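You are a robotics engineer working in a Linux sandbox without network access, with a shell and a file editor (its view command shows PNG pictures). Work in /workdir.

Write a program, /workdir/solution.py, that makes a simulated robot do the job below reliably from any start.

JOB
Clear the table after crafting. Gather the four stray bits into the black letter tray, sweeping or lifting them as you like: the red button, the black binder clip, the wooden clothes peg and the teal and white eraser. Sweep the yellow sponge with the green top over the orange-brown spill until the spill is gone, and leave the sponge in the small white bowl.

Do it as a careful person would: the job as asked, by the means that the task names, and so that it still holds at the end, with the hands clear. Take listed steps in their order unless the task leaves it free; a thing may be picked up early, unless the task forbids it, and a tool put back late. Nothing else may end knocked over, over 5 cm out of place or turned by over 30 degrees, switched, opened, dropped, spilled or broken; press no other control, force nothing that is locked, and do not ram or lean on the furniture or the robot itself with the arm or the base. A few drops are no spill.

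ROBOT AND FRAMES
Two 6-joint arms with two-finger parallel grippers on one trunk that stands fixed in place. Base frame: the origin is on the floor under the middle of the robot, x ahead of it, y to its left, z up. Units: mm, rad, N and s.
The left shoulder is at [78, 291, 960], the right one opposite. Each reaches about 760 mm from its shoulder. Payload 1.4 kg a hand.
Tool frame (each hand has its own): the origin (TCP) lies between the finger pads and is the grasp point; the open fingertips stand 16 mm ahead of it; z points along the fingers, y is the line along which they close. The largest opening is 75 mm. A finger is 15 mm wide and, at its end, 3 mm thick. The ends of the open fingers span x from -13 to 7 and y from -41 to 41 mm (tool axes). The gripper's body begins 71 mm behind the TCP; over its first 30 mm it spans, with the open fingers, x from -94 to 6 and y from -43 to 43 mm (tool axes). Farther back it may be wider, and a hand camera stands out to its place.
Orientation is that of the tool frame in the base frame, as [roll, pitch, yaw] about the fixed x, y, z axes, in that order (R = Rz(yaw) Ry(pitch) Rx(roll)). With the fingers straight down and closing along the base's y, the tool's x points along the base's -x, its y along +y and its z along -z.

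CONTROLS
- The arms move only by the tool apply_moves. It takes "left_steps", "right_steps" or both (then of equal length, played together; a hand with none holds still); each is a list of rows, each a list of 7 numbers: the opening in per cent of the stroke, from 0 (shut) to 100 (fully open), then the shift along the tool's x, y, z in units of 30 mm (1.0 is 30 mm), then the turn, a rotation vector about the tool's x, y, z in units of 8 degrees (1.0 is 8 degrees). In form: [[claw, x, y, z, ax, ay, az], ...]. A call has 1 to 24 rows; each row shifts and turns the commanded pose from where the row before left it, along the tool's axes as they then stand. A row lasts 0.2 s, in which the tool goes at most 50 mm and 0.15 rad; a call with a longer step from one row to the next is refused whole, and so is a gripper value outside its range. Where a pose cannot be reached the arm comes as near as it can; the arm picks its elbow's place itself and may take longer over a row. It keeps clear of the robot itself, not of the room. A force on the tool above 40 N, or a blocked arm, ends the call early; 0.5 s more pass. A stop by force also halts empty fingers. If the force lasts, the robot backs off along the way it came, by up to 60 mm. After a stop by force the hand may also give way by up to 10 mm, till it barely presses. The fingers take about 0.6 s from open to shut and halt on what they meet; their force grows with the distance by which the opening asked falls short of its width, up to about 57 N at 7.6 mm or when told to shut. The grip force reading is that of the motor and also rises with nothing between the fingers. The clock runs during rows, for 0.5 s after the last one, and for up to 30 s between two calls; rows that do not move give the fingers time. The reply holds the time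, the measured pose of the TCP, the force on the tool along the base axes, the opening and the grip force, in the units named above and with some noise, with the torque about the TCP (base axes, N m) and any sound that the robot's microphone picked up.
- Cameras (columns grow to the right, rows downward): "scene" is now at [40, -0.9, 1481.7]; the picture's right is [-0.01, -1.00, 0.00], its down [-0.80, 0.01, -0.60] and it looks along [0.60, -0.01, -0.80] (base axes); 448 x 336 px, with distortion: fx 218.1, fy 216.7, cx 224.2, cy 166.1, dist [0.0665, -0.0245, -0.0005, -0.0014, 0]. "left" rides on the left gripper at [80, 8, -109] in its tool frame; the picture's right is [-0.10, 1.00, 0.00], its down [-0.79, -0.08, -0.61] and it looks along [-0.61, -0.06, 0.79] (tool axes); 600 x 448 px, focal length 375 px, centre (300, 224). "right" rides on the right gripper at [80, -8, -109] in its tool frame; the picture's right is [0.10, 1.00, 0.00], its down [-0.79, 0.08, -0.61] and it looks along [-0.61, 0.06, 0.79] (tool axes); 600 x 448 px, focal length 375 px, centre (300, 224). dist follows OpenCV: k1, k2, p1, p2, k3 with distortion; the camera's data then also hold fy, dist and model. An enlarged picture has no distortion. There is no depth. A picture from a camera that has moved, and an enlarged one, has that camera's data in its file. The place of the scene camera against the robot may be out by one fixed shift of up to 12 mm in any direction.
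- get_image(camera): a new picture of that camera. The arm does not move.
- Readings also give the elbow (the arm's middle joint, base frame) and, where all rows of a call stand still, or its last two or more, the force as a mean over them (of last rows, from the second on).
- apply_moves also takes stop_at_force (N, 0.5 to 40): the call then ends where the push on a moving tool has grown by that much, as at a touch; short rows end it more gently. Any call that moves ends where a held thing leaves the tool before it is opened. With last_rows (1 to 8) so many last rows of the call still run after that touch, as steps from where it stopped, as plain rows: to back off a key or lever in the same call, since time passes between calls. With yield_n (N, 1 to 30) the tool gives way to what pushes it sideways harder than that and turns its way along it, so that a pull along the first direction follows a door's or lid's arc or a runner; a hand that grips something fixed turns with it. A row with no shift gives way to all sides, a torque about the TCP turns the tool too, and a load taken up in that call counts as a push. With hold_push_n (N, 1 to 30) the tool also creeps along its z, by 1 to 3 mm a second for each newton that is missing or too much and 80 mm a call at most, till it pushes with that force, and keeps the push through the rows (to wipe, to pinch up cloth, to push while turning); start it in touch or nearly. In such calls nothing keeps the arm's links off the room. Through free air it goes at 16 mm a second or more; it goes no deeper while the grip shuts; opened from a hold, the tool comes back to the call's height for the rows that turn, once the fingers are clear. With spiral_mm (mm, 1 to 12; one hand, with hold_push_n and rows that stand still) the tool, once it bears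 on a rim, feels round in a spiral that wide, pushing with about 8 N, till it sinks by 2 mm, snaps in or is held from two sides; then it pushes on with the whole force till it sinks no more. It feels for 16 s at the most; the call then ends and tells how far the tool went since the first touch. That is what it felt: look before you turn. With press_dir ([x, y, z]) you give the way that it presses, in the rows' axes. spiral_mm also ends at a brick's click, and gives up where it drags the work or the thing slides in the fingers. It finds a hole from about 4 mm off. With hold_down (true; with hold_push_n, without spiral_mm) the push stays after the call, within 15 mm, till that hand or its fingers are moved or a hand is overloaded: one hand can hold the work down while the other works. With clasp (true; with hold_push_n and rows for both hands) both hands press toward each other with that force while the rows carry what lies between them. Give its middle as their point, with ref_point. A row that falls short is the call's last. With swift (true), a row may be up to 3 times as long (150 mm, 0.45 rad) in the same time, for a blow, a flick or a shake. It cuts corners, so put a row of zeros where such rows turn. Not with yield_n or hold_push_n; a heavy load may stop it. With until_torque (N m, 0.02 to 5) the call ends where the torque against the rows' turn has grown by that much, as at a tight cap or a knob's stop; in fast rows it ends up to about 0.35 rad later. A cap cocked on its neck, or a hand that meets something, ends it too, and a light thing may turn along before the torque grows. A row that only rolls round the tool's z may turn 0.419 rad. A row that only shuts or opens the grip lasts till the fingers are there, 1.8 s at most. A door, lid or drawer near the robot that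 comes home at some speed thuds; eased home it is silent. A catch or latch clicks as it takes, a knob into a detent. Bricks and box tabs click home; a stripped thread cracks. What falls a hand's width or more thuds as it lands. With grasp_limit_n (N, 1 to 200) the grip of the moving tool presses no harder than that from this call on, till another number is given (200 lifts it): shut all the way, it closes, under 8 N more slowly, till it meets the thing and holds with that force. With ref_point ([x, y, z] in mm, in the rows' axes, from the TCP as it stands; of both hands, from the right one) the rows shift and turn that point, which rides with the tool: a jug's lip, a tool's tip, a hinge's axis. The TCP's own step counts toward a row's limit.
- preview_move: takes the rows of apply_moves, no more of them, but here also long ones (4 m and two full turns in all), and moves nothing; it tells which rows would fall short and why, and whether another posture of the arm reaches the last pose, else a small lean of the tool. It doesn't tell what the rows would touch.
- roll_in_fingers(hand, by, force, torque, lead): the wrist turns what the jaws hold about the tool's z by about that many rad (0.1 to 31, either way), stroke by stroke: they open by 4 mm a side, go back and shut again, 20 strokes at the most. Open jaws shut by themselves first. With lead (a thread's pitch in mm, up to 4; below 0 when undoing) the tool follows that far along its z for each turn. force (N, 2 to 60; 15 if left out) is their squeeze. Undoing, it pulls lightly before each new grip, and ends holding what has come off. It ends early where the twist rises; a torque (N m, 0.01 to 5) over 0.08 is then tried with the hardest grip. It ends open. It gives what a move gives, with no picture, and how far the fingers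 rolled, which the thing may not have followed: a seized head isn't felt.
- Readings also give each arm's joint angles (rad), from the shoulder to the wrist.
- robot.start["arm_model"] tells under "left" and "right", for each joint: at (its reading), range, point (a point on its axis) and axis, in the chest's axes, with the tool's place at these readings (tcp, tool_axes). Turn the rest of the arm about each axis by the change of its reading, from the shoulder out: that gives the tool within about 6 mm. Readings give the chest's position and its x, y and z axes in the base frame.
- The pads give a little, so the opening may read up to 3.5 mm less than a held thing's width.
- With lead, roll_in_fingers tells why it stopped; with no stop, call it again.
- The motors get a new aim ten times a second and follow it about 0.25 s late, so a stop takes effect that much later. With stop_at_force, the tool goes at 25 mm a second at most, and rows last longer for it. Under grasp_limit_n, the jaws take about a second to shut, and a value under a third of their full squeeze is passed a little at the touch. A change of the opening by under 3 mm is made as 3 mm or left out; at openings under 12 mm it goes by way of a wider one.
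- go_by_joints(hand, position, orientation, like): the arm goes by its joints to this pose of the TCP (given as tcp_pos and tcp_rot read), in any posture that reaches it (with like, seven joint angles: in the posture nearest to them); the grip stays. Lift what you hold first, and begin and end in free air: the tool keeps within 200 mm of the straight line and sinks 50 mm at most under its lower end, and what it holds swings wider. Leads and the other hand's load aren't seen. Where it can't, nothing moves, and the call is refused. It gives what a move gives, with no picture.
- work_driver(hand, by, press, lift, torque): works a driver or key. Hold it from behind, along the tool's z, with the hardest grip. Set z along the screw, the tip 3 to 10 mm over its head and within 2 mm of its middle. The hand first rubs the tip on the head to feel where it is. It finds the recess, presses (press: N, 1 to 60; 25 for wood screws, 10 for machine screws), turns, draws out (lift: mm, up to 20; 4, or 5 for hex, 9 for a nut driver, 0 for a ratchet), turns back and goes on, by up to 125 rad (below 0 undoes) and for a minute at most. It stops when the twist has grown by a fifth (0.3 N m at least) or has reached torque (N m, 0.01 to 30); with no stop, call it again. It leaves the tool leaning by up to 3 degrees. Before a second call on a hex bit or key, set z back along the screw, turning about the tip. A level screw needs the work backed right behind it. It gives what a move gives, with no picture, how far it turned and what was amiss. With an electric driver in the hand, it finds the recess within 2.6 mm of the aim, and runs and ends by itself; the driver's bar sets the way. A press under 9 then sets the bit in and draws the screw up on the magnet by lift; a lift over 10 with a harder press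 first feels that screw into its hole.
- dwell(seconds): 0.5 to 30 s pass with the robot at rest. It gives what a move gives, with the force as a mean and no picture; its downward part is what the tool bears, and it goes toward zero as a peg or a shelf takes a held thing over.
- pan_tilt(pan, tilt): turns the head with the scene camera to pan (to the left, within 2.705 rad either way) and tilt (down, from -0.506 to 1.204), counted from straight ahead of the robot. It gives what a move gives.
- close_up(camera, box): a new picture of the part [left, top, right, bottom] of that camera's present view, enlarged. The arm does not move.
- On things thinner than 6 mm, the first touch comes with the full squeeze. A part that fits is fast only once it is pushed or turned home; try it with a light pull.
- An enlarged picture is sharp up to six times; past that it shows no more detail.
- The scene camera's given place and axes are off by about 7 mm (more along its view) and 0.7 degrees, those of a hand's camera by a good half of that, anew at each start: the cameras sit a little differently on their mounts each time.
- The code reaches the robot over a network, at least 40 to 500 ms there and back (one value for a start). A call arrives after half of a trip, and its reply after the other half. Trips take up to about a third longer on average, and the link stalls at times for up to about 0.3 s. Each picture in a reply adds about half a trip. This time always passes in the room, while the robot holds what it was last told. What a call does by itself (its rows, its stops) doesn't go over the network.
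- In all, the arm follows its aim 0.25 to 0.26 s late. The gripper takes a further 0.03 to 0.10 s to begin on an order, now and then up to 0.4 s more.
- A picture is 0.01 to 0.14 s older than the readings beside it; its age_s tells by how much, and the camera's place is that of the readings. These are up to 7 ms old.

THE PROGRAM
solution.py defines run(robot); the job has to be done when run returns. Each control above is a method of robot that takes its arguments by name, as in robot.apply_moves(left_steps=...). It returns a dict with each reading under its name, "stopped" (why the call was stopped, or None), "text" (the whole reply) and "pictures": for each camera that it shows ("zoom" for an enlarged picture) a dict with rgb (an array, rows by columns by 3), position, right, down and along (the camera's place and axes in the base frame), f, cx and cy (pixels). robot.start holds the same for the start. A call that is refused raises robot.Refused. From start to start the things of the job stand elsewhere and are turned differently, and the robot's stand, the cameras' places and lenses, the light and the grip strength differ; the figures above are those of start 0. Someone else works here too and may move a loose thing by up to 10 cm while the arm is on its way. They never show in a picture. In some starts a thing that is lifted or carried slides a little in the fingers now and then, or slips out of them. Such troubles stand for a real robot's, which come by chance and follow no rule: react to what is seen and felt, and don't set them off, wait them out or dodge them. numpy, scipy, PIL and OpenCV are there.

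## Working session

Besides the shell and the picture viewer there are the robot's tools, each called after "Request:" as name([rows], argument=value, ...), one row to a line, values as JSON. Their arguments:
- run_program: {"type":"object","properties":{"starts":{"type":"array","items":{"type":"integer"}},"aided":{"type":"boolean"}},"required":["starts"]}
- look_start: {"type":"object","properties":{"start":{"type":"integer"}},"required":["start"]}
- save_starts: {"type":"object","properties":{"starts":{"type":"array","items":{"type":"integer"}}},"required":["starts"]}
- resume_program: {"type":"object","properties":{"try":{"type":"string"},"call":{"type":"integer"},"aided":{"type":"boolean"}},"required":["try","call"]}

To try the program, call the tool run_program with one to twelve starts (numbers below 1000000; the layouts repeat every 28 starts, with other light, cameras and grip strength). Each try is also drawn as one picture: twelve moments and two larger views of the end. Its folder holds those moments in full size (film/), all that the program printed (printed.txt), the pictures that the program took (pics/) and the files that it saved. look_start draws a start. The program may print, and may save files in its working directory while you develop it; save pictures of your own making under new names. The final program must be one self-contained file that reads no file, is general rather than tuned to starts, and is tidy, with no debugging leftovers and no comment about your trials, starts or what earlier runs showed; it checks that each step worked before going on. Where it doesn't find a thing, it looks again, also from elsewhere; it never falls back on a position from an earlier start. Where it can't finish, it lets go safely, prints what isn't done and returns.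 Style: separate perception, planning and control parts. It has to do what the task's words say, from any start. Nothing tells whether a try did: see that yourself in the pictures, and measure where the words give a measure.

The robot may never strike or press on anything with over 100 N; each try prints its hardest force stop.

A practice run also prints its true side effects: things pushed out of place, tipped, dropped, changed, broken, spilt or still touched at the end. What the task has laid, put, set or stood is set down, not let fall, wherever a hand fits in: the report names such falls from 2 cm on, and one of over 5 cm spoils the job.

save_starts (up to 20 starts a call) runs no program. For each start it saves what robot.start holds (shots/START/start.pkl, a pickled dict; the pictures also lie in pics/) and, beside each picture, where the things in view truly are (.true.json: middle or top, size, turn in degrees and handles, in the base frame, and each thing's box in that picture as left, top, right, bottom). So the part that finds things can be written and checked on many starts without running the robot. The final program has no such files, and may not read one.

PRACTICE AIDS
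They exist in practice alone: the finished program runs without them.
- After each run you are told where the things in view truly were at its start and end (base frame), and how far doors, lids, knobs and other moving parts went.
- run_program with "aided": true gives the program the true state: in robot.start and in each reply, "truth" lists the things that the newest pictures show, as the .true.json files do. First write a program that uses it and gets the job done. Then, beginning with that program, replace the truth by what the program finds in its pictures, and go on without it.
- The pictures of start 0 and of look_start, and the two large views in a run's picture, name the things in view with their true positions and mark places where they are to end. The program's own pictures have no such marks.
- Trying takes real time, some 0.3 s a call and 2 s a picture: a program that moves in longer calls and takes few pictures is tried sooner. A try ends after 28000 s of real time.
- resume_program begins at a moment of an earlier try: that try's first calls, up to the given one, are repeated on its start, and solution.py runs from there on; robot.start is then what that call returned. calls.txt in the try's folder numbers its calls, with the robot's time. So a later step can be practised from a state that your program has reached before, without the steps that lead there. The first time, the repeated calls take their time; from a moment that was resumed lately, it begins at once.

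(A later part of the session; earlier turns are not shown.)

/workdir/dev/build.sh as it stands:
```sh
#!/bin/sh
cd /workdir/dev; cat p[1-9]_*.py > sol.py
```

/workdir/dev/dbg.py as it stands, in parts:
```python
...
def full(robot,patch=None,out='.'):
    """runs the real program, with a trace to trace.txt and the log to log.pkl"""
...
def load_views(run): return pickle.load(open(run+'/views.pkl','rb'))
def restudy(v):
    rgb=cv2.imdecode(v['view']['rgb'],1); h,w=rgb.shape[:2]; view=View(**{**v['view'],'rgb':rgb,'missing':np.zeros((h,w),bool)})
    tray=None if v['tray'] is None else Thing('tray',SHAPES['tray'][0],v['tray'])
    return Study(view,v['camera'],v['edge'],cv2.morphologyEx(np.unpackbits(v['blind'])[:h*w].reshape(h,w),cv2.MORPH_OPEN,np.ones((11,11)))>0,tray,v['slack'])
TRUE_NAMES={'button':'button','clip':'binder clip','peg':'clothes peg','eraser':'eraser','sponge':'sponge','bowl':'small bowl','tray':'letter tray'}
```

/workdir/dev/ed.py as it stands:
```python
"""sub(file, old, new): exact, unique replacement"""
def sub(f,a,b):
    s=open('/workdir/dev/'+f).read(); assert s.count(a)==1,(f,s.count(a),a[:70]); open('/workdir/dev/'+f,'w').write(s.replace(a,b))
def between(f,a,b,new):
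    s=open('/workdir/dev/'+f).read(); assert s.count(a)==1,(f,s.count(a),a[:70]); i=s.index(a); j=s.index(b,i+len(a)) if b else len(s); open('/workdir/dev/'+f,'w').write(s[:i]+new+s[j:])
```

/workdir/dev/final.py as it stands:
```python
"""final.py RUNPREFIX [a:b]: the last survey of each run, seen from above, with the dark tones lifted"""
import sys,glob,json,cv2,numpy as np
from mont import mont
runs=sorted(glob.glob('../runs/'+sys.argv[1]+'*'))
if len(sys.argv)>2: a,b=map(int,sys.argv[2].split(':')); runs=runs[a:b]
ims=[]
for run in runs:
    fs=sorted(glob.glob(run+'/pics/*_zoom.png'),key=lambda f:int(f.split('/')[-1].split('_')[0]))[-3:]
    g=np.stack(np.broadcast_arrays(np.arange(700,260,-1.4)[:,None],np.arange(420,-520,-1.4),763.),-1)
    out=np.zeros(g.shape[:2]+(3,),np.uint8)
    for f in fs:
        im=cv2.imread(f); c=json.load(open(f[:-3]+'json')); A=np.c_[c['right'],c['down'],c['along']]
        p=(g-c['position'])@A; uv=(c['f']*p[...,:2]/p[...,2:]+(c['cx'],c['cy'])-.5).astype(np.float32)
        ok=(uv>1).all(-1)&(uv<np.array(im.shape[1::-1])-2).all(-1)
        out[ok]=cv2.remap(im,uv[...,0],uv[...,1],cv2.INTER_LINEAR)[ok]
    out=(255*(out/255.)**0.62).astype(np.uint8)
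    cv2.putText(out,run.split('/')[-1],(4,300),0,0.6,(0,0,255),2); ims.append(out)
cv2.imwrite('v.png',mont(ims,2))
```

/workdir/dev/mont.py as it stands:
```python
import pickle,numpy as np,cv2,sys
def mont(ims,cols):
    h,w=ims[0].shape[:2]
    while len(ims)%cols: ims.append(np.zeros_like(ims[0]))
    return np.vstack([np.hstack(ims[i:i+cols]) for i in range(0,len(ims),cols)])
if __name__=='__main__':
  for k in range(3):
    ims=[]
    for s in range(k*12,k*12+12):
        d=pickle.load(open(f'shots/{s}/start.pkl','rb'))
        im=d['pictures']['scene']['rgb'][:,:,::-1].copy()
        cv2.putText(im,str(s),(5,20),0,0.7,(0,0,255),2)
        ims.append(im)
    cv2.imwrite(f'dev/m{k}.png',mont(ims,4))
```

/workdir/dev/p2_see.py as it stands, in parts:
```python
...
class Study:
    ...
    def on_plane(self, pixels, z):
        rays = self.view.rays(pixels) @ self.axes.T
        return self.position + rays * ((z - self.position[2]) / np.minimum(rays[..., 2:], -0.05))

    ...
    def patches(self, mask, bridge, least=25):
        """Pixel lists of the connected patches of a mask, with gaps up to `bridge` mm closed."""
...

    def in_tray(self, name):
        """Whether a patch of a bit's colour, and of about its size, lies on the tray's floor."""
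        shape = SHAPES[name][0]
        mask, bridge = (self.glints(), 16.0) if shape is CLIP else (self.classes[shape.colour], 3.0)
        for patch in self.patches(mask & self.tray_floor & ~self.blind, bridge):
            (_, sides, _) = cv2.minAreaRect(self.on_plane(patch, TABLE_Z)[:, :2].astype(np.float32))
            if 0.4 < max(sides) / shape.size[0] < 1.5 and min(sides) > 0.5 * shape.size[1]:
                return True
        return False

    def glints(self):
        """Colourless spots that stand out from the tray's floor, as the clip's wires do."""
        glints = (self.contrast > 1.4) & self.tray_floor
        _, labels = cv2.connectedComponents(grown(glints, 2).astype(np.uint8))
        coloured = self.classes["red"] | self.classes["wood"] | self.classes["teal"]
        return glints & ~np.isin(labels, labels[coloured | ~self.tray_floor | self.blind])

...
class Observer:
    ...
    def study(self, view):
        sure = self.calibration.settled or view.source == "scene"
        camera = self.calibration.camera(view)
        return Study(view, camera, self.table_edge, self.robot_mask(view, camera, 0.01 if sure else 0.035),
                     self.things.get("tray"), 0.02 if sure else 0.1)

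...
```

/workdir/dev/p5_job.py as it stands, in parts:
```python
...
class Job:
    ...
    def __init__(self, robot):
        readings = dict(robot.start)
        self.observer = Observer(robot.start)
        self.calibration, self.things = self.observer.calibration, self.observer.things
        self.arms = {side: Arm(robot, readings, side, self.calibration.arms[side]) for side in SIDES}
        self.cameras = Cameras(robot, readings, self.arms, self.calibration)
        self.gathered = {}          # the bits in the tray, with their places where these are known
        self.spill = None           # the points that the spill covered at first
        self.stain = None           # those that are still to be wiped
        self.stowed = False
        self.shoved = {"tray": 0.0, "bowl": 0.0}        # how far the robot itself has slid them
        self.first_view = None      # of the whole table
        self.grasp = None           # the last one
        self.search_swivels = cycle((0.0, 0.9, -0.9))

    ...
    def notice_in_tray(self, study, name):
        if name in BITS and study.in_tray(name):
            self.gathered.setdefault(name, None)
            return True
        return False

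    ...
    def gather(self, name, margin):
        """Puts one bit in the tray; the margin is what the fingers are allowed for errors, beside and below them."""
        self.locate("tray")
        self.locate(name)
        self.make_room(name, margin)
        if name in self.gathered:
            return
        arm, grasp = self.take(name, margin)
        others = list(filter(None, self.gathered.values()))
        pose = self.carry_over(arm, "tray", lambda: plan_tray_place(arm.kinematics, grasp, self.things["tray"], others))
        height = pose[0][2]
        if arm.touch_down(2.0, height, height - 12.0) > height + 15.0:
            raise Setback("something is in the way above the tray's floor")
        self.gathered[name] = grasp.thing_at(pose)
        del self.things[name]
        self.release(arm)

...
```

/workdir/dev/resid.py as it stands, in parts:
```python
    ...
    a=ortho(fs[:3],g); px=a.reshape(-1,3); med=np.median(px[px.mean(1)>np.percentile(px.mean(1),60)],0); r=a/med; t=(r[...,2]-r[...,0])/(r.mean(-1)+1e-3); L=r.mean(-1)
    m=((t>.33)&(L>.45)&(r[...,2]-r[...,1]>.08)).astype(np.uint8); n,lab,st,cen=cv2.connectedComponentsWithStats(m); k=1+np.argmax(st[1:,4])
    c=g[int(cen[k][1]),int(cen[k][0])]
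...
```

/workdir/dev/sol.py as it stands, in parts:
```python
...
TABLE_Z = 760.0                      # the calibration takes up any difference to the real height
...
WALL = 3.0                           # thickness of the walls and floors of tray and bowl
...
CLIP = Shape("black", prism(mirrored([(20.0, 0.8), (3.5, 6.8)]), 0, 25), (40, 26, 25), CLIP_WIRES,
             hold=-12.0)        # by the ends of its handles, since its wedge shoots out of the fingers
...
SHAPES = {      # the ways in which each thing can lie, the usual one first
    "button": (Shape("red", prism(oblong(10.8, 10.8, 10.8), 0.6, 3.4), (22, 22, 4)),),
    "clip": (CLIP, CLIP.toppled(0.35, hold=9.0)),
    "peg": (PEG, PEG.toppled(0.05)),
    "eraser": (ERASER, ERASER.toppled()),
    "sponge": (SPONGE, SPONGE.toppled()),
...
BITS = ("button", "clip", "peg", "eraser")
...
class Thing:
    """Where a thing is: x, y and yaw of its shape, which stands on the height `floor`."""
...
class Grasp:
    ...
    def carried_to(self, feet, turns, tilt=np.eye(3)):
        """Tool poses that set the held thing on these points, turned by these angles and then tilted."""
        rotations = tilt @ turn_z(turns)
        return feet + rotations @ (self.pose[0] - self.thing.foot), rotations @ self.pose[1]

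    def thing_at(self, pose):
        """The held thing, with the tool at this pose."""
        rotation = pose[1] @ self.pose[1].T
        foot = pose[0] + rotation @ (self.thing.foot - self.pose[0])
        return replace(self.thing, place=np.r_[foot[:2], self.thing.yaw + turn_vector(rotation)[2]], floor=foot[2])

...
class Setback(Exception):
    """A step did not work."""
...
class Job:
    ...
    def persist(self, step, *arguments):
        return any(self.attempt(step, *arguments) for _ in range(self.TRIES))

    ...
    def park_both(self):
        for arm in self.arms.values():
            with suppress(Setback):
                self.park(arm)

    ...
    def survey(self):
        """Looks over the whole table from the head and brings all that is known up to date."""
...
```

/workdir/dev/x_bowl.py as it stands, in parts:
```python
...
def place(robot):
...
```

```bash
cd /workdir/dev; python3 resid.py 052; python3 final.py 052; python3 -c "
import cv2; im=cv2.imread('v.png'); cv2.imwrite('v1.png',cv2.resize(im,None,fx=.8,fy=.8,interpolation=cv2.INTER_AREA))"
```

```text
052_start1012 area 8176 tint0 0.52 left mean 0.0181 max 0.109
052_start1013 area 3452 tint0 0.68 left mean -0.0000 max 0.015
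052_start1014 area 3412 tint0 0.70 left mean 0.0007 max 0.013
052_start1015 area 3262 tint0 0.69 left mean -0.0005 max 0.006
052_start1016 area 3023 tint0 0.62 left mean 0.0004 max 0.015
052_start1017 area 3363 tint0 0.70 left mean 0.0003 max 0.014
052_start1018 area 3006 tint0 0.59 left mean 0.0003 max 0.008
052_start1019 area 3224 tint0 0.70 left mean -0.0013 max 0.009
```

View /workdir/dev/v1.png

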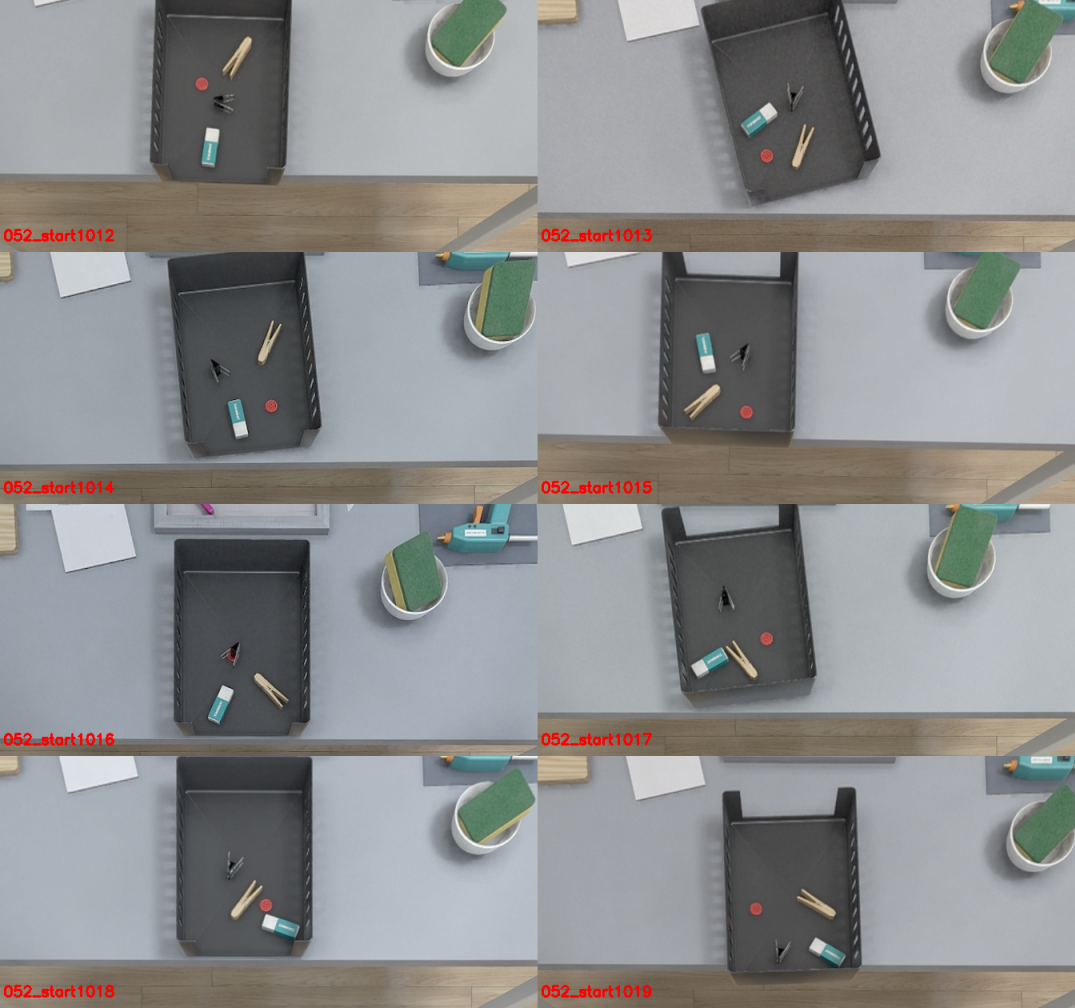

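```bash
cd /workdir/dev; cat > e.py <<'E'
from ed import *
between('p2_see.py','    def in_tray(self, name):','    def glints','''    def in_tray(self, name):
        """About where a bit lies on the tray's floor, if a patch there has its colour and its size; or None."""
        shape, floor = SHAPES[name][0], TABLE_Z + WALL
        mask, bridge = (self.glints(), 16.0) if shape is CLIP else (self.classes[shape.colour], 3.0)
        for patch in self.patches(mask & self.tray_floor & ~self.blind, bridge):
            points = self.on_plane(patch, floor + shape.size[2] / 2)
            middle, sides, angle = cv2.minAreaRect(points[:, :2].astype(np.float32))
            if 0.4 < max(sides) / shape.size[0] < 1.5 and min(sides) > 0.5 * shape.size[1]:
                return Thing(name, shape, np.r_[middle, np.radians(angle + 90.0 * (sides[1] > sides[0]))], floor)
        return None

''')
f='p5_job.py'
sub(f,'''        if name in BITS and study.in_tray(name):
            self.gathered.setdefault(name, None)
''','''        if name in BITS and (bit := study.in_tray(name)):
            self.gathered[name] = bit
''')
sub(f,'''# the bits in the tray, with their places where these are known
''','''# the bits in the tray
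        self.blocked = []           # places there at which a bit could not be set down
''')
sub(f,'''others = list(filter(None, self.gathered.values()))''','''others = [*self.gathered.values(), *self.blocked]''')
sub(f,'''            raise Setback("something is in the way above the tray's floor")''','''            self.blocked.append(grasp.thing_at(pose))
            raise Setback("something is in the way above the tray's floor")''')
E
python3 e.py && sh build.sh; cat > t_intray2.py <<'E'
from dbg import *
import glob
err={n:[] for n in BITS}; miss={n:0 for n in BITS}; false={n:0 for n in BITS}
for run in sorted(glob.glob('../runs/049*')+glob.glob('../runs/050*')):
    V=[v for v in load_views(run).values() if v['view']['source']=='scene' and v['view']['rgb'].size and v['tray'] is not None]
    L=pickle.load(open(run+'/log.pkl','rb'))
    for v in (V[2],V[-1]):
        st=restudy(v); T={}
        for e in L[:v['k']+1]: T.update({t['name']:t for t in e[2].get('truth') or []})
        off=np.array(T['letter tray']['centre'][:2])-v['tray'][:2]
        for n in BITS:
            b=st.in_tray(n)
            if v is V[2]: false[n]+=b is not None
            elif b is None: miss[n]+=1
            else:
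                t=T[TRUE_NAMES[n]]; err[n].append((np.linalg.norm(b.place[:2]+off-t['centre'][:2]),abs((np.degrees(b.yaw)-t['yaw']+90)%180-90)))
for n in BITS: print(n,'missed',miss[n],'false',false[n],'median',np.median(err[n],0),'max',np.max(err[n],0))
E
python3 t_intray2.py; sed -i 's/k=1+np.argmax(st\[1:,4\])/k=1+np.argmax(st[1:,4]*(st[1:,2]<130))/' resid.py; python3 resid.py 052_start1012
```

```text
button missed 1 false 0 median [ 1.8 18.2] max [ 4.7 76.8]
clip missed 2 false 0 median [10.9 69. ] max [17.3 90. ]
peg missed 1 false 0 median [5.3 1.8] max [9.6 3. ]
eraser missed 1 false 0 median [11.9  1.1] max [16.6 86.8]
052_start1012 area 3358 tint0 0.70 left mean 0.0012 max 0.014
```

```bash
cd /workdir; cat > solution.py <<'E'
import sys; sys.path.insert(0,'/workdir/dev'); import dbg
from dbg import *
def run(robot):
    plan=sol.plan_tray_place; aimed=[]
    def do(self):
        def bad(arm,grasp,tray,others):
            if grasp.thing.name=='eraser' and not aimed:
                aimed.append(1); p=grasp.carried_to(self.gathered['clip'].foot,0.0); return p
            return plan(arm,grasp,tray,others)
        sol.plan_tray_place=bad
        self.park_both(); self.persist(self.calibrate,self.arms['left']); self.calibration.settled=True; self.survey()
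        for n in ('clip','eraser'): self.persist(self.gather,n,7.0)
        self.park_both(); self.survey()
        sol.print({k:v.place for k,v in self.gathered.items()},[b.place for b in self.blocked])
    Job.do=do
    dbg.full(robot)
E
```

```text
(no output)
```

Request:
run_program(starts=[336,344], aided=true)

```text
start 336: the program ran to its end; ended at 262 s after 137 calls; force stops 0; side effects: none; picture: runs/053_start336/film.png
truly, at the start (base frame, mm): button middle [384.0, 273.0, 762.0], turned -130.0 degrees; letter tray middle [490.0, 0.0, 792.0], turned -90.0 degrees; binder clip middle [481.0, 316.0, 772.0], turned -79.0 degrees; clothes peg middle [576.0, 182.0, 765.0], turned 148.0 degrees; eraser middle [448.0, 246.0, 766.0], turned 110.0 degrees; sponge middle [433.0, -357.0, 776.0]; small bowl middle [569.0, -405.0, 783.0], turned 102.0 degrees; binder clip jaw middle [493.0, 312.0, 772.0], turned to -0.0 degrees (shut 0.0, open 40.0); clothes peg jaw middle [568.0, 177.0, 765.0], turned to -0.0 degrees (shut 0.0, open 22.0)
truly, at the end (base frame, mm): button middle [384.0, 273.0, 762.0], turned -130.0 degrees; letter tray middle [490.0, 0.0, 792.0], turned -90.0 degrees; eraser middle [433.0, -41.0, 770.0], turned 63.0 degrees; sponge middle [433.0, -357.0, 776.0]; small bowl middle [569.0, -405.0, 783.0], turned 102.0 degrees
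truly, parts that move: binder clip jaw turns from 0 (shut) to 40 (open) degrees: -0 at the start, -0 to 14.7 on the way, -0 at the end; clothes peg jaw turns from 0 (shut) to 22 (open) degrees: -0 at the start, -0 to -0 on the way, -0 at the end
[88] Setback: a pose is out of reach.
[136] {'clip': array([473.6,  40.8,   0.4]), 'eraser': array([424.6, -51. ,   1.1])} []
[137] Not done: the button is not in the tray.
[137] Not done: the peg is not in the tray.
[137] Not done: the spill is not gone.
[137] Not done: the sponge is not in the bowl.

start 344: the program ran to its end; ended at 257 s after 150 calls; force stops 0; side effects: none; picture: runs/053_start344/film.png
truly, at the start (base frame, mm): button middle [440.0, 264.0, 762.0], turned -119.0 degrees; letter tray middle [440.0, 0.0, 792.0], turned -90.0 degrees; binder clip middle [305.0, 222.0, 772.0], turned -45.0 degrees; clothes peg middle [470.0, 207.0, 765.0], turned 2.0 degrees; eraser middle [396.0, 339.0, 766.0], turned 21.0 degrees; sponge middle [398.0, -421.0, 776.0]; small bowl middle [537.0, -287.0, 783.0], turned 85.0 degrees; binder clip jaw middle [317.0, 225.0, 772.0], turned to -0.0 degrees (shut 0.0, open 40.0); clothes peg jaw middle [475.0, 215.0, 765.0], turned to -0.0 degrees (shut 0.0, open 22.0)
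truly, at the end (base frame, mm): button middle [440.0, 264.0, 762.0], turned -119.0 degrees; letter tray middle [440.0, 0.0, 792.0], turned -90.0 degrees; clothes peg middle [470.0, 207.0, 765.0], turned 2.0 degrees; eraser middle [363.0, -43.0, 770.0], turned 50.0 degrees; sponge middle [398.0, -421.0, 776.0]; small bowl middle [537.0, -287.0, 783.0], turned 85.0 degrees
truly, parts that move: binder clip jaw turns from 0 (shut) to 40 (open) degrees: -0 at the start, -0 to 13.4 on the way, -0 at the end; clothes peg jaw turns from 0 (shut) to 22 (open) degrees: -0 at the start, -0 to -0 on the way, -0 at the end
[93] Setback: something is in the way above the tray's floor.
[149] {'clip': array([423.9,  19.2,   2.9]), 'eraser': array([356.6, -56. ,   0.9])} [array([425.8,  15.5,   0.3])]
[150] Not done: the button is not in the tray.
[150] Not done: the peg is not in the tray.
[150] Not done: the spill is not gone.
[150] Not done: the sponge is not in the bowl.
```

```bash
cd /workdir; cp dev/sol.py solution.py; cp dev/sol.py dev/final_v3.py; awk 'length>120' solution.py | wc -l; python3 -c "import solution; print(solution.run)"; rm -rf __pycache__
```

```text
0
<function run at 0x7f2f10d0ee80>
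```

Request:
run_program(starts=[1020,1021,1022,1023,1024,1025,1026,1027,1028,1029,1030,1031])

```text
start 1020: the program ran to its end; ended at 512 s after 311 calls; force stops 0; side effects: none; picture: runs/054_start1020/film.png
truly, at the start (base frame, mm): button middle [384.0, 258.0, 762.0], turned -129.0 degrees; letter tray middle [490.0, 50.0, 792.0], turned -90.0 degrees; binder clip middle [495.0, 290.0, 772.0], turned 30.0 degrees; clothes peg middle [503.0, 232.0, 765.0], turned 150.0 degrees; eraser middle [481.0, 349.0, 766.0], turned 89.0 degrees; sponge middle [479.0, -386.0, 776.0]; small bowl middle [560.0, -270.0, 783.0], turned -90.0 degrees; clothes peg jaw middle [495.0, 227.0, 765.0], turned to -0.0 degrees (shut 0.0, open 22.0); binder clip jaw middle [495.0, 302.0, 772.0], turned to -0.0 degrees (shut 0.0, open 40.0)
truly, at the end (base frame, mm): button middle [478.0, 6.0, 766.0], turned -100.0 degrees; letter tray middle [490.0, 50.0, 792.0], turned -90.0 degrees; clothes peg middle [521.0, 31.0, 769.0], turned 150.0 degrees; eraser middle [420.0, 23.0, 770.0], turned 178.0 degrees; sponge middle [565.0, -278.0, 809.0]; small bowl middle [560.0, -270.0, 783.0], turned -90.0 degrees
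truly, parts that move: clothes peg jaw turns from 0 (shut) to 22 (open) degrees: -0 at the start, -0 to -0 on the way, -0 at the end; binder clip jaw turns from 0 (shut) to 40 (open) degrees: -0 at the start, -0 to 14.4 on the way, -0 at the end; glue gun switch slides from 0 (shut) to 8 (open) mm: 0 at the start, 0 to 0 on the way, 0 at the end; loaded glue stick slides from 0 (shut) to 50 (open) mm: 0 at the start, 0 to 0 on the way, 0 at the end; glue gun trigger slides from 0 (shut) to 12 (open) mm: -0 at the start, -0 to -0 on the way, -0 at the end

start 1021: the program ran to its end; ended at 569 s after 308 calls; force stops 0; side effects: none; picture: runs/054_start1021/film.png
truly, at the start (base frame, mm): letter tray middle [542.0, 3.0, 792.0], turned 102.0 degrees; binder clip middle [476.0, 233.0, 772.0], turned -140.0 degrees; clothes peg middle [606.0, 333.0, 765.0], turned -15.0 degrees; eraser middle [460.0, 304.0, 766.0], turned -131.0 degrees; sponge middle [532.0, -455.0, 776.0]; small bowl middle [649.0, -230.0, 783.0], turned -94.0 degrees; binder clip jaw middle [478.0, 221.0, 772.0], turned to -0.0 degrees (shut 0.0, open 40.0)
truly, at the end (base frame, mm): letter tray middle [542.0, 3.0, 792.0], turned 103.0 degrees; eraser middle [443.0, 37.0, 770.0], turned -162.0 degrees; sponge middle [658.0, -233.0, 809.0]; small bowl middle [649.0, -230.0, 783.0], turned -94.0 degrees
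truly, parts that move: binder clip jaw turns from 0 (shut) to 40 (open) degrees: -0 at the start, -0 to 16.1 on the way, -0 at the end; clothes peg jaw turns from 0 (shut) to 22 (open) degrees: -0 at the start, -0 to -0 on the way, -0 at the end; glue gun switch slides from 0 (shut) to 8 (open) mm: 0 at the start, 0 to 0 on the way, 0 at the end; glue gun trigger slides from 0 (shut) to 12 (open) mm: -0 at the start, -0 to -0 on the way, -0 at the end; loaded glue stick slides from 0 (shut) to 50 (open) mm: 0 at the start, 0 to 0 on the way, 0 at the end

start 1022: the program ran to its end; ended at 530 s after 314 calls; force stops 0; side effects: none; picture: runs/054_start1022/film.png
truly, at the start (base frame, mm): button middle [426.0, 199.0, 762.0], turned 35.0 degrees; letter tray middle [440.0, 0.0, 792.0], turned -90.0 degrees; binder clip middle [329.0, 147.0, 772.0], turned -154.0 degrees; clothes peg middle [519.0, 331.0, 765.0], turned 42.0 degrees; eraser middle [384.0, 285.0, 766.0], turned -6.0 degrees; sponge middle [341.0, -324.0, 776.0]; small bowl middle [528.0, -375.0, 783.0], turned 76.0 degrees; binder clip jaw middle [329.0, 135.0, 772.0], turned to -0.0 degrees (shut 0.0, open 40.0); clothes peg jaw middle [517.0, 340.0, 765.0], turned to -0.0 degrees (shut 0.0, open 22.0)
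truly, at the end (base frame, mm): letter tray middle [440.0, 1.0, 792.0], turned -90.0 degrees; clothes peg middle [382.0, -49.0, 769.0], turned 57.0 degrees; eraser middle [358.0, 37.0, 770.0], turned -35.0 degrees; sponge middle [533.0, -382.0, 809.0]; small bowl middle [528.0, -375.0, 783.0], turned 76.0 degrees
truly, parts that move: binder clip jaw turns from 0 (shut) to 40 (open) degrees: -0 at the start, -0 to 8.7 on the way, -0 at the end; clothes peg jaw turns from 0 (shut) to 22 (open) degrees: -0 at the start, -0 to -0 on the way, -0 at the end; glue gun switch slides from 0 (shut) to 8 (open) mm: 0 at the start, 0 to 0 on the way, 0 at the end; loaded glue stick slides from 0 (shut) to 50 (open) mm: 0 at the start, 0 to 0 on the way, 0 at the end; glue gun trigger slides from 0 (shut) to 12 (open) mm: -0 at the start, -0 to -0 on the way, -0 at the end

start 1023: the program ran to its end; ended at 535 s after 301 calls; force stops 0; side effects: none; picture: runs/054_start1023/film.png
truly, at the start (base frame, mm): button middle [382.0, 183.0, 762.0], turned -101.0 degrees; letter tray middle [466.0, 23.0, 792.0], turned 97.0 degrees; binder clip middle [504.0, 198.0, 772.0], turned 73.0 degrees; clothes peg middle [557.0, 309.0, 765.0], turned -44.0 degrees; eraser middle [477.0, 281.0, 766.0], turned 24.0 degrees; sponge middle [438.0, -433.0, 776.0]; small bowl middle [582.0, -237.0, 783.0], turned -70.0 degrees; binder clip jaw middle [496.0, 206.0, 772.0], turned to -0.0 degrees (shut 0.0, open 40.0); clothes peg jaw middle [566.0, 312.0, 765.0], turned to -0.0 degrees (shut 0.0, open 22.0)
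truly, at the end (base frame, mm): button middle [448.0, 88.0, 766.0], turned 154.0 degrees; letter tray middle [466.0, 22.0, 792.0], turned 97.0 degrees; binder clip middle [340.0, 44.0, 778.0], turned -92.0 degrees; clothes peg middle [470.0, 19.0, 769.0], turned -13.0 degrees; eraser middle [405.0, -24.0, 770.0], turned 70.0 degrees; sponge middle [591.0, -237.0, 809.0]; small bowl middle [582.0, -237.0, 783.0], turned -70.0 degrees
truly, parts that move: binder clip jaw turns from 0 (shut) to 40 (open) degrees: -0 at the start, -0 to 14.9 on the way, -0 at the end; clothes peg jaw turns from 0 (shut) to 22 (open) degrees: -0 at the start, -0 to -0 on the way, -0 at the end; glue gun switch slides from 0 (shut) to 8 (open) mm: 0 at the start, 0 to 0 on the way, 0 at the end; glue gun trigger slides from 0 (shut) to 12 (open) mm: -0 at the start, -0 to -0 on the way, -0 at the end; loaded glue stick slides from 0 (shut) to 50 (open) mm: 0 at the start, 0 to 0 on the way, 0 at the end
Setback: it has slipped from the fingers.

start 1024: the program ran to its end; ended at 514 s after 305 calls; force stops 0; side effects: none; picture: runs/054_start1024/film.png
truly, at the start (base frame, mm): button middle [359.0, 156.0, 762.0], turned -7.0 degrees; letter tray middle [455.0, 2.0, 792.0], turned -100.0 degrees; binder clip middle [432.0, 254.0, 772.0], turned -108.0 degrees; clothes peg middle [489.0, 318.0, 765.0], turned 158.0 degrees; eraser middle [382.0, 400.0, 766.0], turned 50.0 degrees; sponge middle [341.0, -433.0, 776.0]; small bowl middle [523.0, -366.0, 783.0], turned -164.0 degrees; binder clip jaw middle [440.0, 245.0, 772.0], turned to -0.0 degrees (shut 0.0, open 40.0); clothes peg jaw middle [481.0, 312.0, 765.0], turned to -0.0 degrees (shut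 0.0, open 22.0)
truly, at the end (base frame, mm): button middle [441.0, -18.0, 766.0], turned -22.0 degrees; letter tray middle [455.0, 2.0, 792.0], turned -100.0 degrees; binder clip middle [443.0, 45.0, 776.0], turned -108.0 degrees; clothes peg middle [378.0, -22.0, 769.0], turned -127.0 degrees; eraser middle [372.0, 58.0, 770.0], turned -42.0 degrees; sponge middle [522.0, -375.0, 809.0]; small bowl middle [523.0, -366.0, 783.0], turned -164.0 degrees
truly, parts that move: binder clip jaw turns from 0 (shut) to 40 (open) degrees: -0 at the start, -0 to 9 on the way, -0 at the end; clothes peg jaw turns from 0 (shut) to 22 (open) degrees: -0 at the start, -0 to -0 on the way, -0 at the end; glue gun switch slides from 0 (shut) to 8 (open) mm: 0 at the start, 0 to 0 on the way, 0 at the end; loaded glue stick slides from 0 (shut) to 50 (open) mm: 0 at the start, 0 to 0 on the way, 0 at the end; glue gun trigger slides from 0 (shut) to 12 (open) mm: -0 at the start, -0 to -0 on the way, -0 at the end

start 1025: the program ran to its end; ended at 739 s after 400 calls; force stops 0; side effects: none; picture: runs/054_start1025/film.png
truly, at the start (base frame, mm): button middle [419.0, 187.0, 762.0], turned 11.0 degrees; letter tray middle [516.0, 38.0, 792.0], turned 84.0 degrees; binder clip middle [430.0, 297.0, 772.0], turned 170.0 degrees; clothes peg middle [567.0, 240.0, 765.0], turned 88.0 degrees; eraser middle [467.0, 347.0, 766.0], turned -174.0 degrees; sponge middle [455.0, -342.0, 776.0]; small bowl middle [580.0, -231.0, 783.0], turned -6.0 degrees; binder clip jaw middle [422.0, 288.0, 772.0], turned to -0.0 degrees (shut 0.0, open 40.0); clothes peg jaw middle [559.0, 245.0, 765.0], turned to -0.0 degrees (shut 0.0, open 22.0)
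truly, at the end (base frame, mm): letter tray middle [518.0, 42.0, 792.0], turned 90.0 degrees; clothes peg middle [516.0, 2.0, 769.0], turned 123.0 degrees; eraser middle [429.0, 0.0, 770.0], turned 86.0 degrees; sponge middle [586.0, -227.0, 809.0]; small bowl middle [580.0, -231.0, 783.0], turned -6.0 degrees
truly, parts that move: binder clip jaw turns from 0 (shut) to 40 (open) degrees: -0 at the start, -0 to 13.7 on the way, -0 at the end; clothes peg jaw turns from 0 (shut) to 22 (open) degrees: -0 at the start, -0 to -0 on the way, -0 at the end; glue gun switch slides from 0 (shut) to 8 (open) mm: 0 at the start, 0 to 0 on the way, 0 at the end; glue gun trigger slides from 0 (shut) to 12 (open) mm: -0 at the start, -0 to -0 on the way, -0 at the end; loaded glue stick slides from 0 (shut) to 50 (open) mm: 0 at the start, 0 to 0 on the way, 0 at the end

start 1026: the program ran to its end; ended at 534 s after 317 calls; force stops 0; side effects: none; picture: runs/054_start1026/film.png
truly, at the start (base frame, mm): button middle [315.0, 241.0, 762.0], turned -107.0 degrees; letter tray middle [440.0, 50.0, 792.0], turned -90.0 degrees; binder clip middle [494.0, 204.0, 772.0], turned -16.0 degrees; clothes peg middle [525.0, 271.0, 765.0], turned 48.0 degrees; eraser middle [372.0, 289.0, 766.0], turned -47.0 degrees; sponge middle [328.0, -346.0, 776.0]; small bowl middle [495.0, -385.0, 783.0], turned -169.0 degrees; binder clip jaw middle [502.0, 212.0, 772.0], turned to -0.0 degrees (shut 0.0, open 40.0); clothes peg jaw middle [522.0, 280.0, 765.0], turned to -0.0 degrees (shut 0.0, open 22.0)
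truly, at the end (base frame, mm): button middle [431.0, 51.0, 766.0], turned -106.0 degrees; letter tray middle [441.0, 53.0, 792.0], turned -90.0 degrees; clothes peg middle [378.0, 5.0, 769.0], turned 46.0 degrees; eraser middle [373.0, 92.0, 770.0], turned -62.0 degrees; sponge middle [503.0, -389.0, 809.0]; small bowl middle [495.0, -385.0, 783.0], turned -169.0 degrees
truly, parts that move: binder clip jaw turns from 0 (shut) to 40 (open) degrees: -0 at the start, -0 to 10.3 on the way, -0 at the end; clothes peg jaw turns from 0 (shut) to 22 (open) degrees: -0 at the start, -0 to -0 on the way, -0 at the end; glue gun switch slides from 0 (shut) to 8 (open) mm: 0 at the start, 0 to 0 on the way, 0 at the end; loaded glue stick slides from 0 (shut) to 50 (open) mm: 0 at the start, 0 to 0 on the way, 0 at the end; glue gun trigger slides from 0 (shut) to 12 (open) mm: -0 at the start, -0 to -0 on the way, -0 at the end

start 1027: the program ran to its end; ended at 558 s after 313 calls; force stops 0; side effects: none; picture: runs/054_start1027/film.png
truly, at the start (base frame, mm): button middle [442.0, 293.0, 762.0], turned -107.0 degrees; letter tray middle [484.0, 1.0, 792.0], turned 97.0 degrees; binder clip middle [569.0, 275.0, 772.0], turned -123.0 degrees; eraser middle [437.0, 358.0, 766.0], turned -20.0 degrees; sponge middle [435.0, -387.0, 776.0]; small bowl middle [563.0, -419.0, 783.0], turned -82.0 degrees; binder clip jaw middle [575.0, 264.0, 772.0], turned to -0.0 degrees (shut 0.0, open 40.0)
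truly, at the end (base frame, mm): letter tray middle [482.0, 2.0, 792.0], turned 97.0 degrees; clothes peg middle [509.0, 35.0, 769.0], turned 37.0 degrees; eraser middle [420.0, -69.0, 770.0], turned 69.0 degrees; sponge middle [574.0, -417.0, 809.0]; small bowl middle [563.0, -419.0, 783.0], turned -82.0 degrees
truly, parts that move: binder clip jaw turns from 0 (shut) to 40 (open) degrees: -0 at the start, -0 to 9.9 on the way, -0 at the end; clothes peg jaw turns from 0 (shut) to 22 (open) degrees: -0 at the start, -0 to -0 on the way, -0 at the end; glue gun switch slides from 0 (shut) to 8 (open) mm: 0 at the start, 0 to 0 on the way, 0 at the end; loaded glue stick slides from 0 (shut) to 50 (open) mm: 0 at the start, 0 to 0 on the way, 0 at the end; glue gun trigger slides from 0 (shut) to 12 (open) mm: -0 at the start, -0 to -0 on the way, -0 at the end

start 1028: the program ran to its end; ended at 596 s after 351 calls; force stops 0; side effects: none; picture: runs/054_start1028/film.png
truly, at the start (base frame, mm): button middle [443.0, 306.0, 762.0], turned 60.0 degrees; letter tray middle [490.0, 0.0, 792.0], turned -90.0 degrees; binder clip middle [548.0, 267.0, 772.0], turned 86.0 degrees; clothes peg middle [489.0, 284.0, 765.0], turned 75.0 degrees; eraser middle [454.0, 149.0, 766.0], turned -24.0 degrees; sponge middle [425.0, -417.0, 776.0]; small bowl middle [561.0, -375.0, 783.0], turned 169.0 degrees; clothes peg jaw middle [482.0, 290.0, 765.0], turned to -0.0 degrees (shut 0.0, open 22.0); binder clip jaw middle [538.0, 274.0, 772.0], turned to -0.0 degrees (shut 0.0, open 40.0)
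truly, at the end (base frame, mm): button middle [555.0, -49.0, 777.0], turned -113.0 degrees; letter tray middle [489.0, -13.0, 792.0], turned -91.0 degrees; clothes peg middle [420.0, 2.0, 769.0], turned 119.0 degrees; eraser middle [548.0, -49.0, 770.0], turned -26.0 degrees; sponge middle [568.0, -378.0, 809.0]; small bowl middle [561.0, -375.0, 783.0], turned 169.0 degrees
truly, parts that move: clothes peg jaw turns from 0 (shut) to 22 (open) degrees: -0 at the start, -0 to -0 on the way, -0 at the end; binder clip jaw turns from 0 (shut) to 40 (open) degrees: -0 at the start, -0 to 14.8 on the way, -0 at the end; glue gun switch slides from 0 (shut) to 8 (open) mm: 0 at the start, 0 to 0 on the way, 0 at the end; loaded glue stick slides from 0 (shut) to 50 (open) mm: 0 at the start, 0 to 0 on the way, 0 at the end; glue gun trigger slides from 0 (shut) to 12 (open) mm: -0 at the start, -0 to -0 on the way, -0 at the end
Setback: it has slipped from the fingers.
Setback: the eraser does not stay in one place.
Setback: the button is not where it was seen.

start 1029: the program ran to its end; ended at 645 s after 326 calls; force stops 0; side effects: none; picture: runs/054_start1029/film.png
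truly, at the start (base frame, mm): button middle [446.0, 195.0, 762.0], turned 56.0 degrees; letter tray middle [478.0, -46.0, 792.0], turned 85.0 degrees; binder clip middle [398.0, 261.0, 772.0], turned -89.0 degrees; clothes peg middle [401.0, 157.0, 765.0], turned 5.0 degrees; eraser middle [325.0, 198.0, 766.0], turned -159.0 degrees; sponge middle [392.0, -431.0, 776.0]; small bowl middle [529.0, -347.0, 783.0], turned 14.0 degrees; binder clip jaw middle [409.0, 255.0, 772.0], turned to -0.0 degrees (shut 0.0, open 40.0); clothes peg jaw middle [405.0, 165.0, 765.0], turned to -0.0 degrees (shut 0.0, open 22.0)
truly, at the end (base frame, mm): letter tray middle [478.0, -47.0, 792.0], turned 85.0 degrees; clothes peg middle [388.0, -25.0, 769.0], turned -41.0 degrees; eraser middle [414.0, 15.0, 770.0], turned 141.0 degrees; sponge middle [527.0, -355.0, 809.0]; small bowl middle [529.0, -347.0, 783.0], turned 14.0 degrees
truly, parts that move: binder clip jaw turns from 0 (shut) to 40 (open) degrees: -0 at the start, -0 to 14.1 on the way, -0 at the end; clothes peg jaw turns from 0 (shut) to 22 (open) degrees: -0 at the start, -0 to -0 on the way, -0 at the end; glue gun switch slides from 0 (shut) to 8 (open) mm: 0 at the start, 0 to 0 on the way, 0 at the end; glue gun trigger slides from 0 (shut) to 12 (open) mm: -0 at the start, -0 to -0 on the way, -0 at the end; loaded glue stick slides from 0 (shut) to 50 (open) mm: 0 at the start, 0 to 0 on the way, 0 at the end

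start 1030: the program ran to its end; ended at 505 s after 310 calls; force stops 0; side effects: none; picture: runs/054_start1030/film.png
truly, at the start (base frame, mm): button middle [514.0, 224.0, 762.0], turned -15.0 degrees; letter tray middle [490.0, 30.0, 792.0], turned -86.0 degrees; binder clip middle [477.0, 293.0, 772.0], turned -156.0 degrees; clothes peg middle [596.0, 197.0, 765.0], turned 174.0 degrees; eraser middle [385.0, 413.0, 766.0], turned 159.0 degrees; sponge middle [414.0, -432.0, 776.0]; small bowl middle [574.0, -226.0, 783.0], turned -101.0 degrees; binder clip jaw middle [475.0, 281.0, 772.0], turned to -0.0 degrees (shut 0.0, open 40.0)
truly, at the end (base frame, mm): button middle [454.0, -11.0, 766.0], turned 15.0 degrees; letter tray middle [490.0, 30.0, 792.0], turned -86.0 degrees; clothes peg middle [541.0, 36.0, 769.0], turned -171.0 degrees; eraser middle [397.0, 4.0, 770.0], turned -172.0 degrees; sponge middle [580.0, -232.0, 809.0]; small bowl middle [574.0, -226.0, 783.0], turned -101.0 degrees
truly, parts that move: binder clip jaw turns from 0 (shut) to 40 (open) degrees: -0 at the start, -0 to 12.3 on the way, -0 at the end; clothes peg jaw turns from 0 (shut) to 22 (open) degrees: -0 at the start, -0 to -0 on the way, -0 at the end; glue gun switch slides from 0 (shut) to 8 (open) mm: 0 at the start, 0 to 0 on the way, 0 at the end; glue gun trigger slides from 0 (shut) to 12 (open) mm: -0 at the start, -0 to -0 on the way, -0 at the end; loaded glue stick slides from 0 (shut) to 50 (open) mm: 0 at the start, 0 to 0 on the way, 0 at the end

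start 1031: the program ran to its end; ended at 540 s after 312 calls; force stops 0; side effects: none; picture: runs/054_start1031/film.png
truly, at the start (base frame, mm): button middle [505.0, 273.0, 762.0], turned -130.0 degrees; letter tray middle [502.0, 61.0, 792.0], turned 80.0 degrees; binder clip middle [553.0, 242.0, 772.0], turned 74.0 degrees; clothes peg middle [418.0, 268.0, 765.0], turned -109.0 degrees; eraser middle [352.0, 284.0, 766.0], turned -92.0 degrees; sponge middle [381.0, -270.0, 776.0]; small bowl middle [506.0, -393.0, 783.0], turned 169.0 degrees; clothes peg jaw middle [424.0, 261.0, 765.0], turned to -0.0 degrees (shut 0.0, open 22.0); binder clip jaw middle [545.0, 250.0, 772.0], turned to -0.0 degrees (shut 0.0, open 40.0)
truly, at the end (base frame, mm): letter tray middle [502.0, 61.0, 792.0], turned 80.0 degrees; clothes peg middle [423.0, 37.0, 769.0], turned -138.0 degrees; eraser middle [417.0, 116.0, 770.0], turned 163.0 degrees; sponge middle [507.0, -385.0, 809.0]; small bowl middle [506.0, -393.0, 783.0], turned 169.0 degrees
truly, parts that move: clothes peg jaw turns from 0 (shut) to 22 (open) degrees: -0 at the start, -0 to -0 on the way, -0 at the end; binder clip jaw turns from 0 (shut) to 40 (open) degrees: -0 at the start, -0 to 12.8 on the way, -0 at the end; glue gun switch slides from 0 (shut) to 8 (open) mm: 0 at the start, 0 to 0 on the way, 0 at the end; loaded glue stick slides from 0 (shut) to 50 (open) mm: 0 at the start, 0 to 0 on the way, 0 at the end; glue gun trigger slides from 0 (shut) to 12 (open) mm: -0 at the start, -0 to -0 on the way, -0 at the end
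```

```bash
cd /workdir/dev; cmp ../solution.py final_v3.py && echo same; python3 resid.py 054; python3 final.py 054; python3 -c "
import cv2; im=cv2.imread('v.png'); cv2.imwrite('v1.png',cv2.resize(im,None,fx=.75,fy=.75,interpolation=cv2.INTER_AREA))"; ls ../runs/054_start1028/pics | grep png | tr '\n' ' '
```

```text
same
054_start1020 area 3353 tint0 0.70 left mean 0.0012 max 0.013
054_start1021 area 3443 tint0 0.69 left mean 0.0005 max 0.008
054_start1022 area 3313 tint0 0.70 left mean 0.0008 max 0.015
054_start1023 area 3082 tint0 0.59 left mean -0.0002 max 0.008
054_start1024 area 3356 tint0 0.71 left mean 0.0004 max 0.016
054_start1025 area 3193 tint0 0.62 left mean -0.0018 max 0.007
054_start1026 area 3376 tint0 0.72 left mean -0.0012 max 0.013
054_start1027 area 3575 tint0 0.70 left mean 0.0012 max 0.013
054_start1028 area 3321 tint0 0.70 left mean 0.0008 max 0.013
054_start1029 area 3066 tint0 0.58 left mean 0.0002 max 0.009
054_start1030 area 3090 tint0 0.57 left mean -0.0003 max 0.007
054_start1031 area 3470 tint0 0.68 left mean -0.0000 max 0.015
000_left.png 000_right.png 000_scene.png 002_scene.png 006_zoom.png 007_zoom.png 008_zoom.png 011_left.png 015_left.png 017_left.png 020_left.png 024_left.png 028_left.png 033_left.png 043_zoom.png 044_zoom.png 045_zoom.png 046_zoom.png 048_zoom.png 049_zoom.png 052_right.png 056_right.png 060_right.png 064_right.png 069_right.png 072_right.png 076_right.png 088_zoom.png 089_zoom.png 090_zoom.png 091_zoom.png 092_zoom.png 093_zoom.png 097_left.png 099_left.png 114_zoom.png 115_zoom.png 116_zoom.png 121_left.png 124_left.png 136_zoom.png 154_left.png 159_left.png 171_zoom.png 188_left.png 192_left.png 195_left.png 198_left.png 201_left.png 206_left.png 212_left.png 215_zoom.png 216_zoom.png 217_zoom.png 231_zoom.png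 232_zoom.png 233_zoom.png 236_left.png 243_left.png 248_left.png 259_zoom.png 277_left.png 280_zoom.png 281_zoom.png 282_zoom.png 286_right.png 290_right.png 374_zoom.png 381_zoom.png 395_zoom.png 396_zoom.png 397_zoom.png 
```

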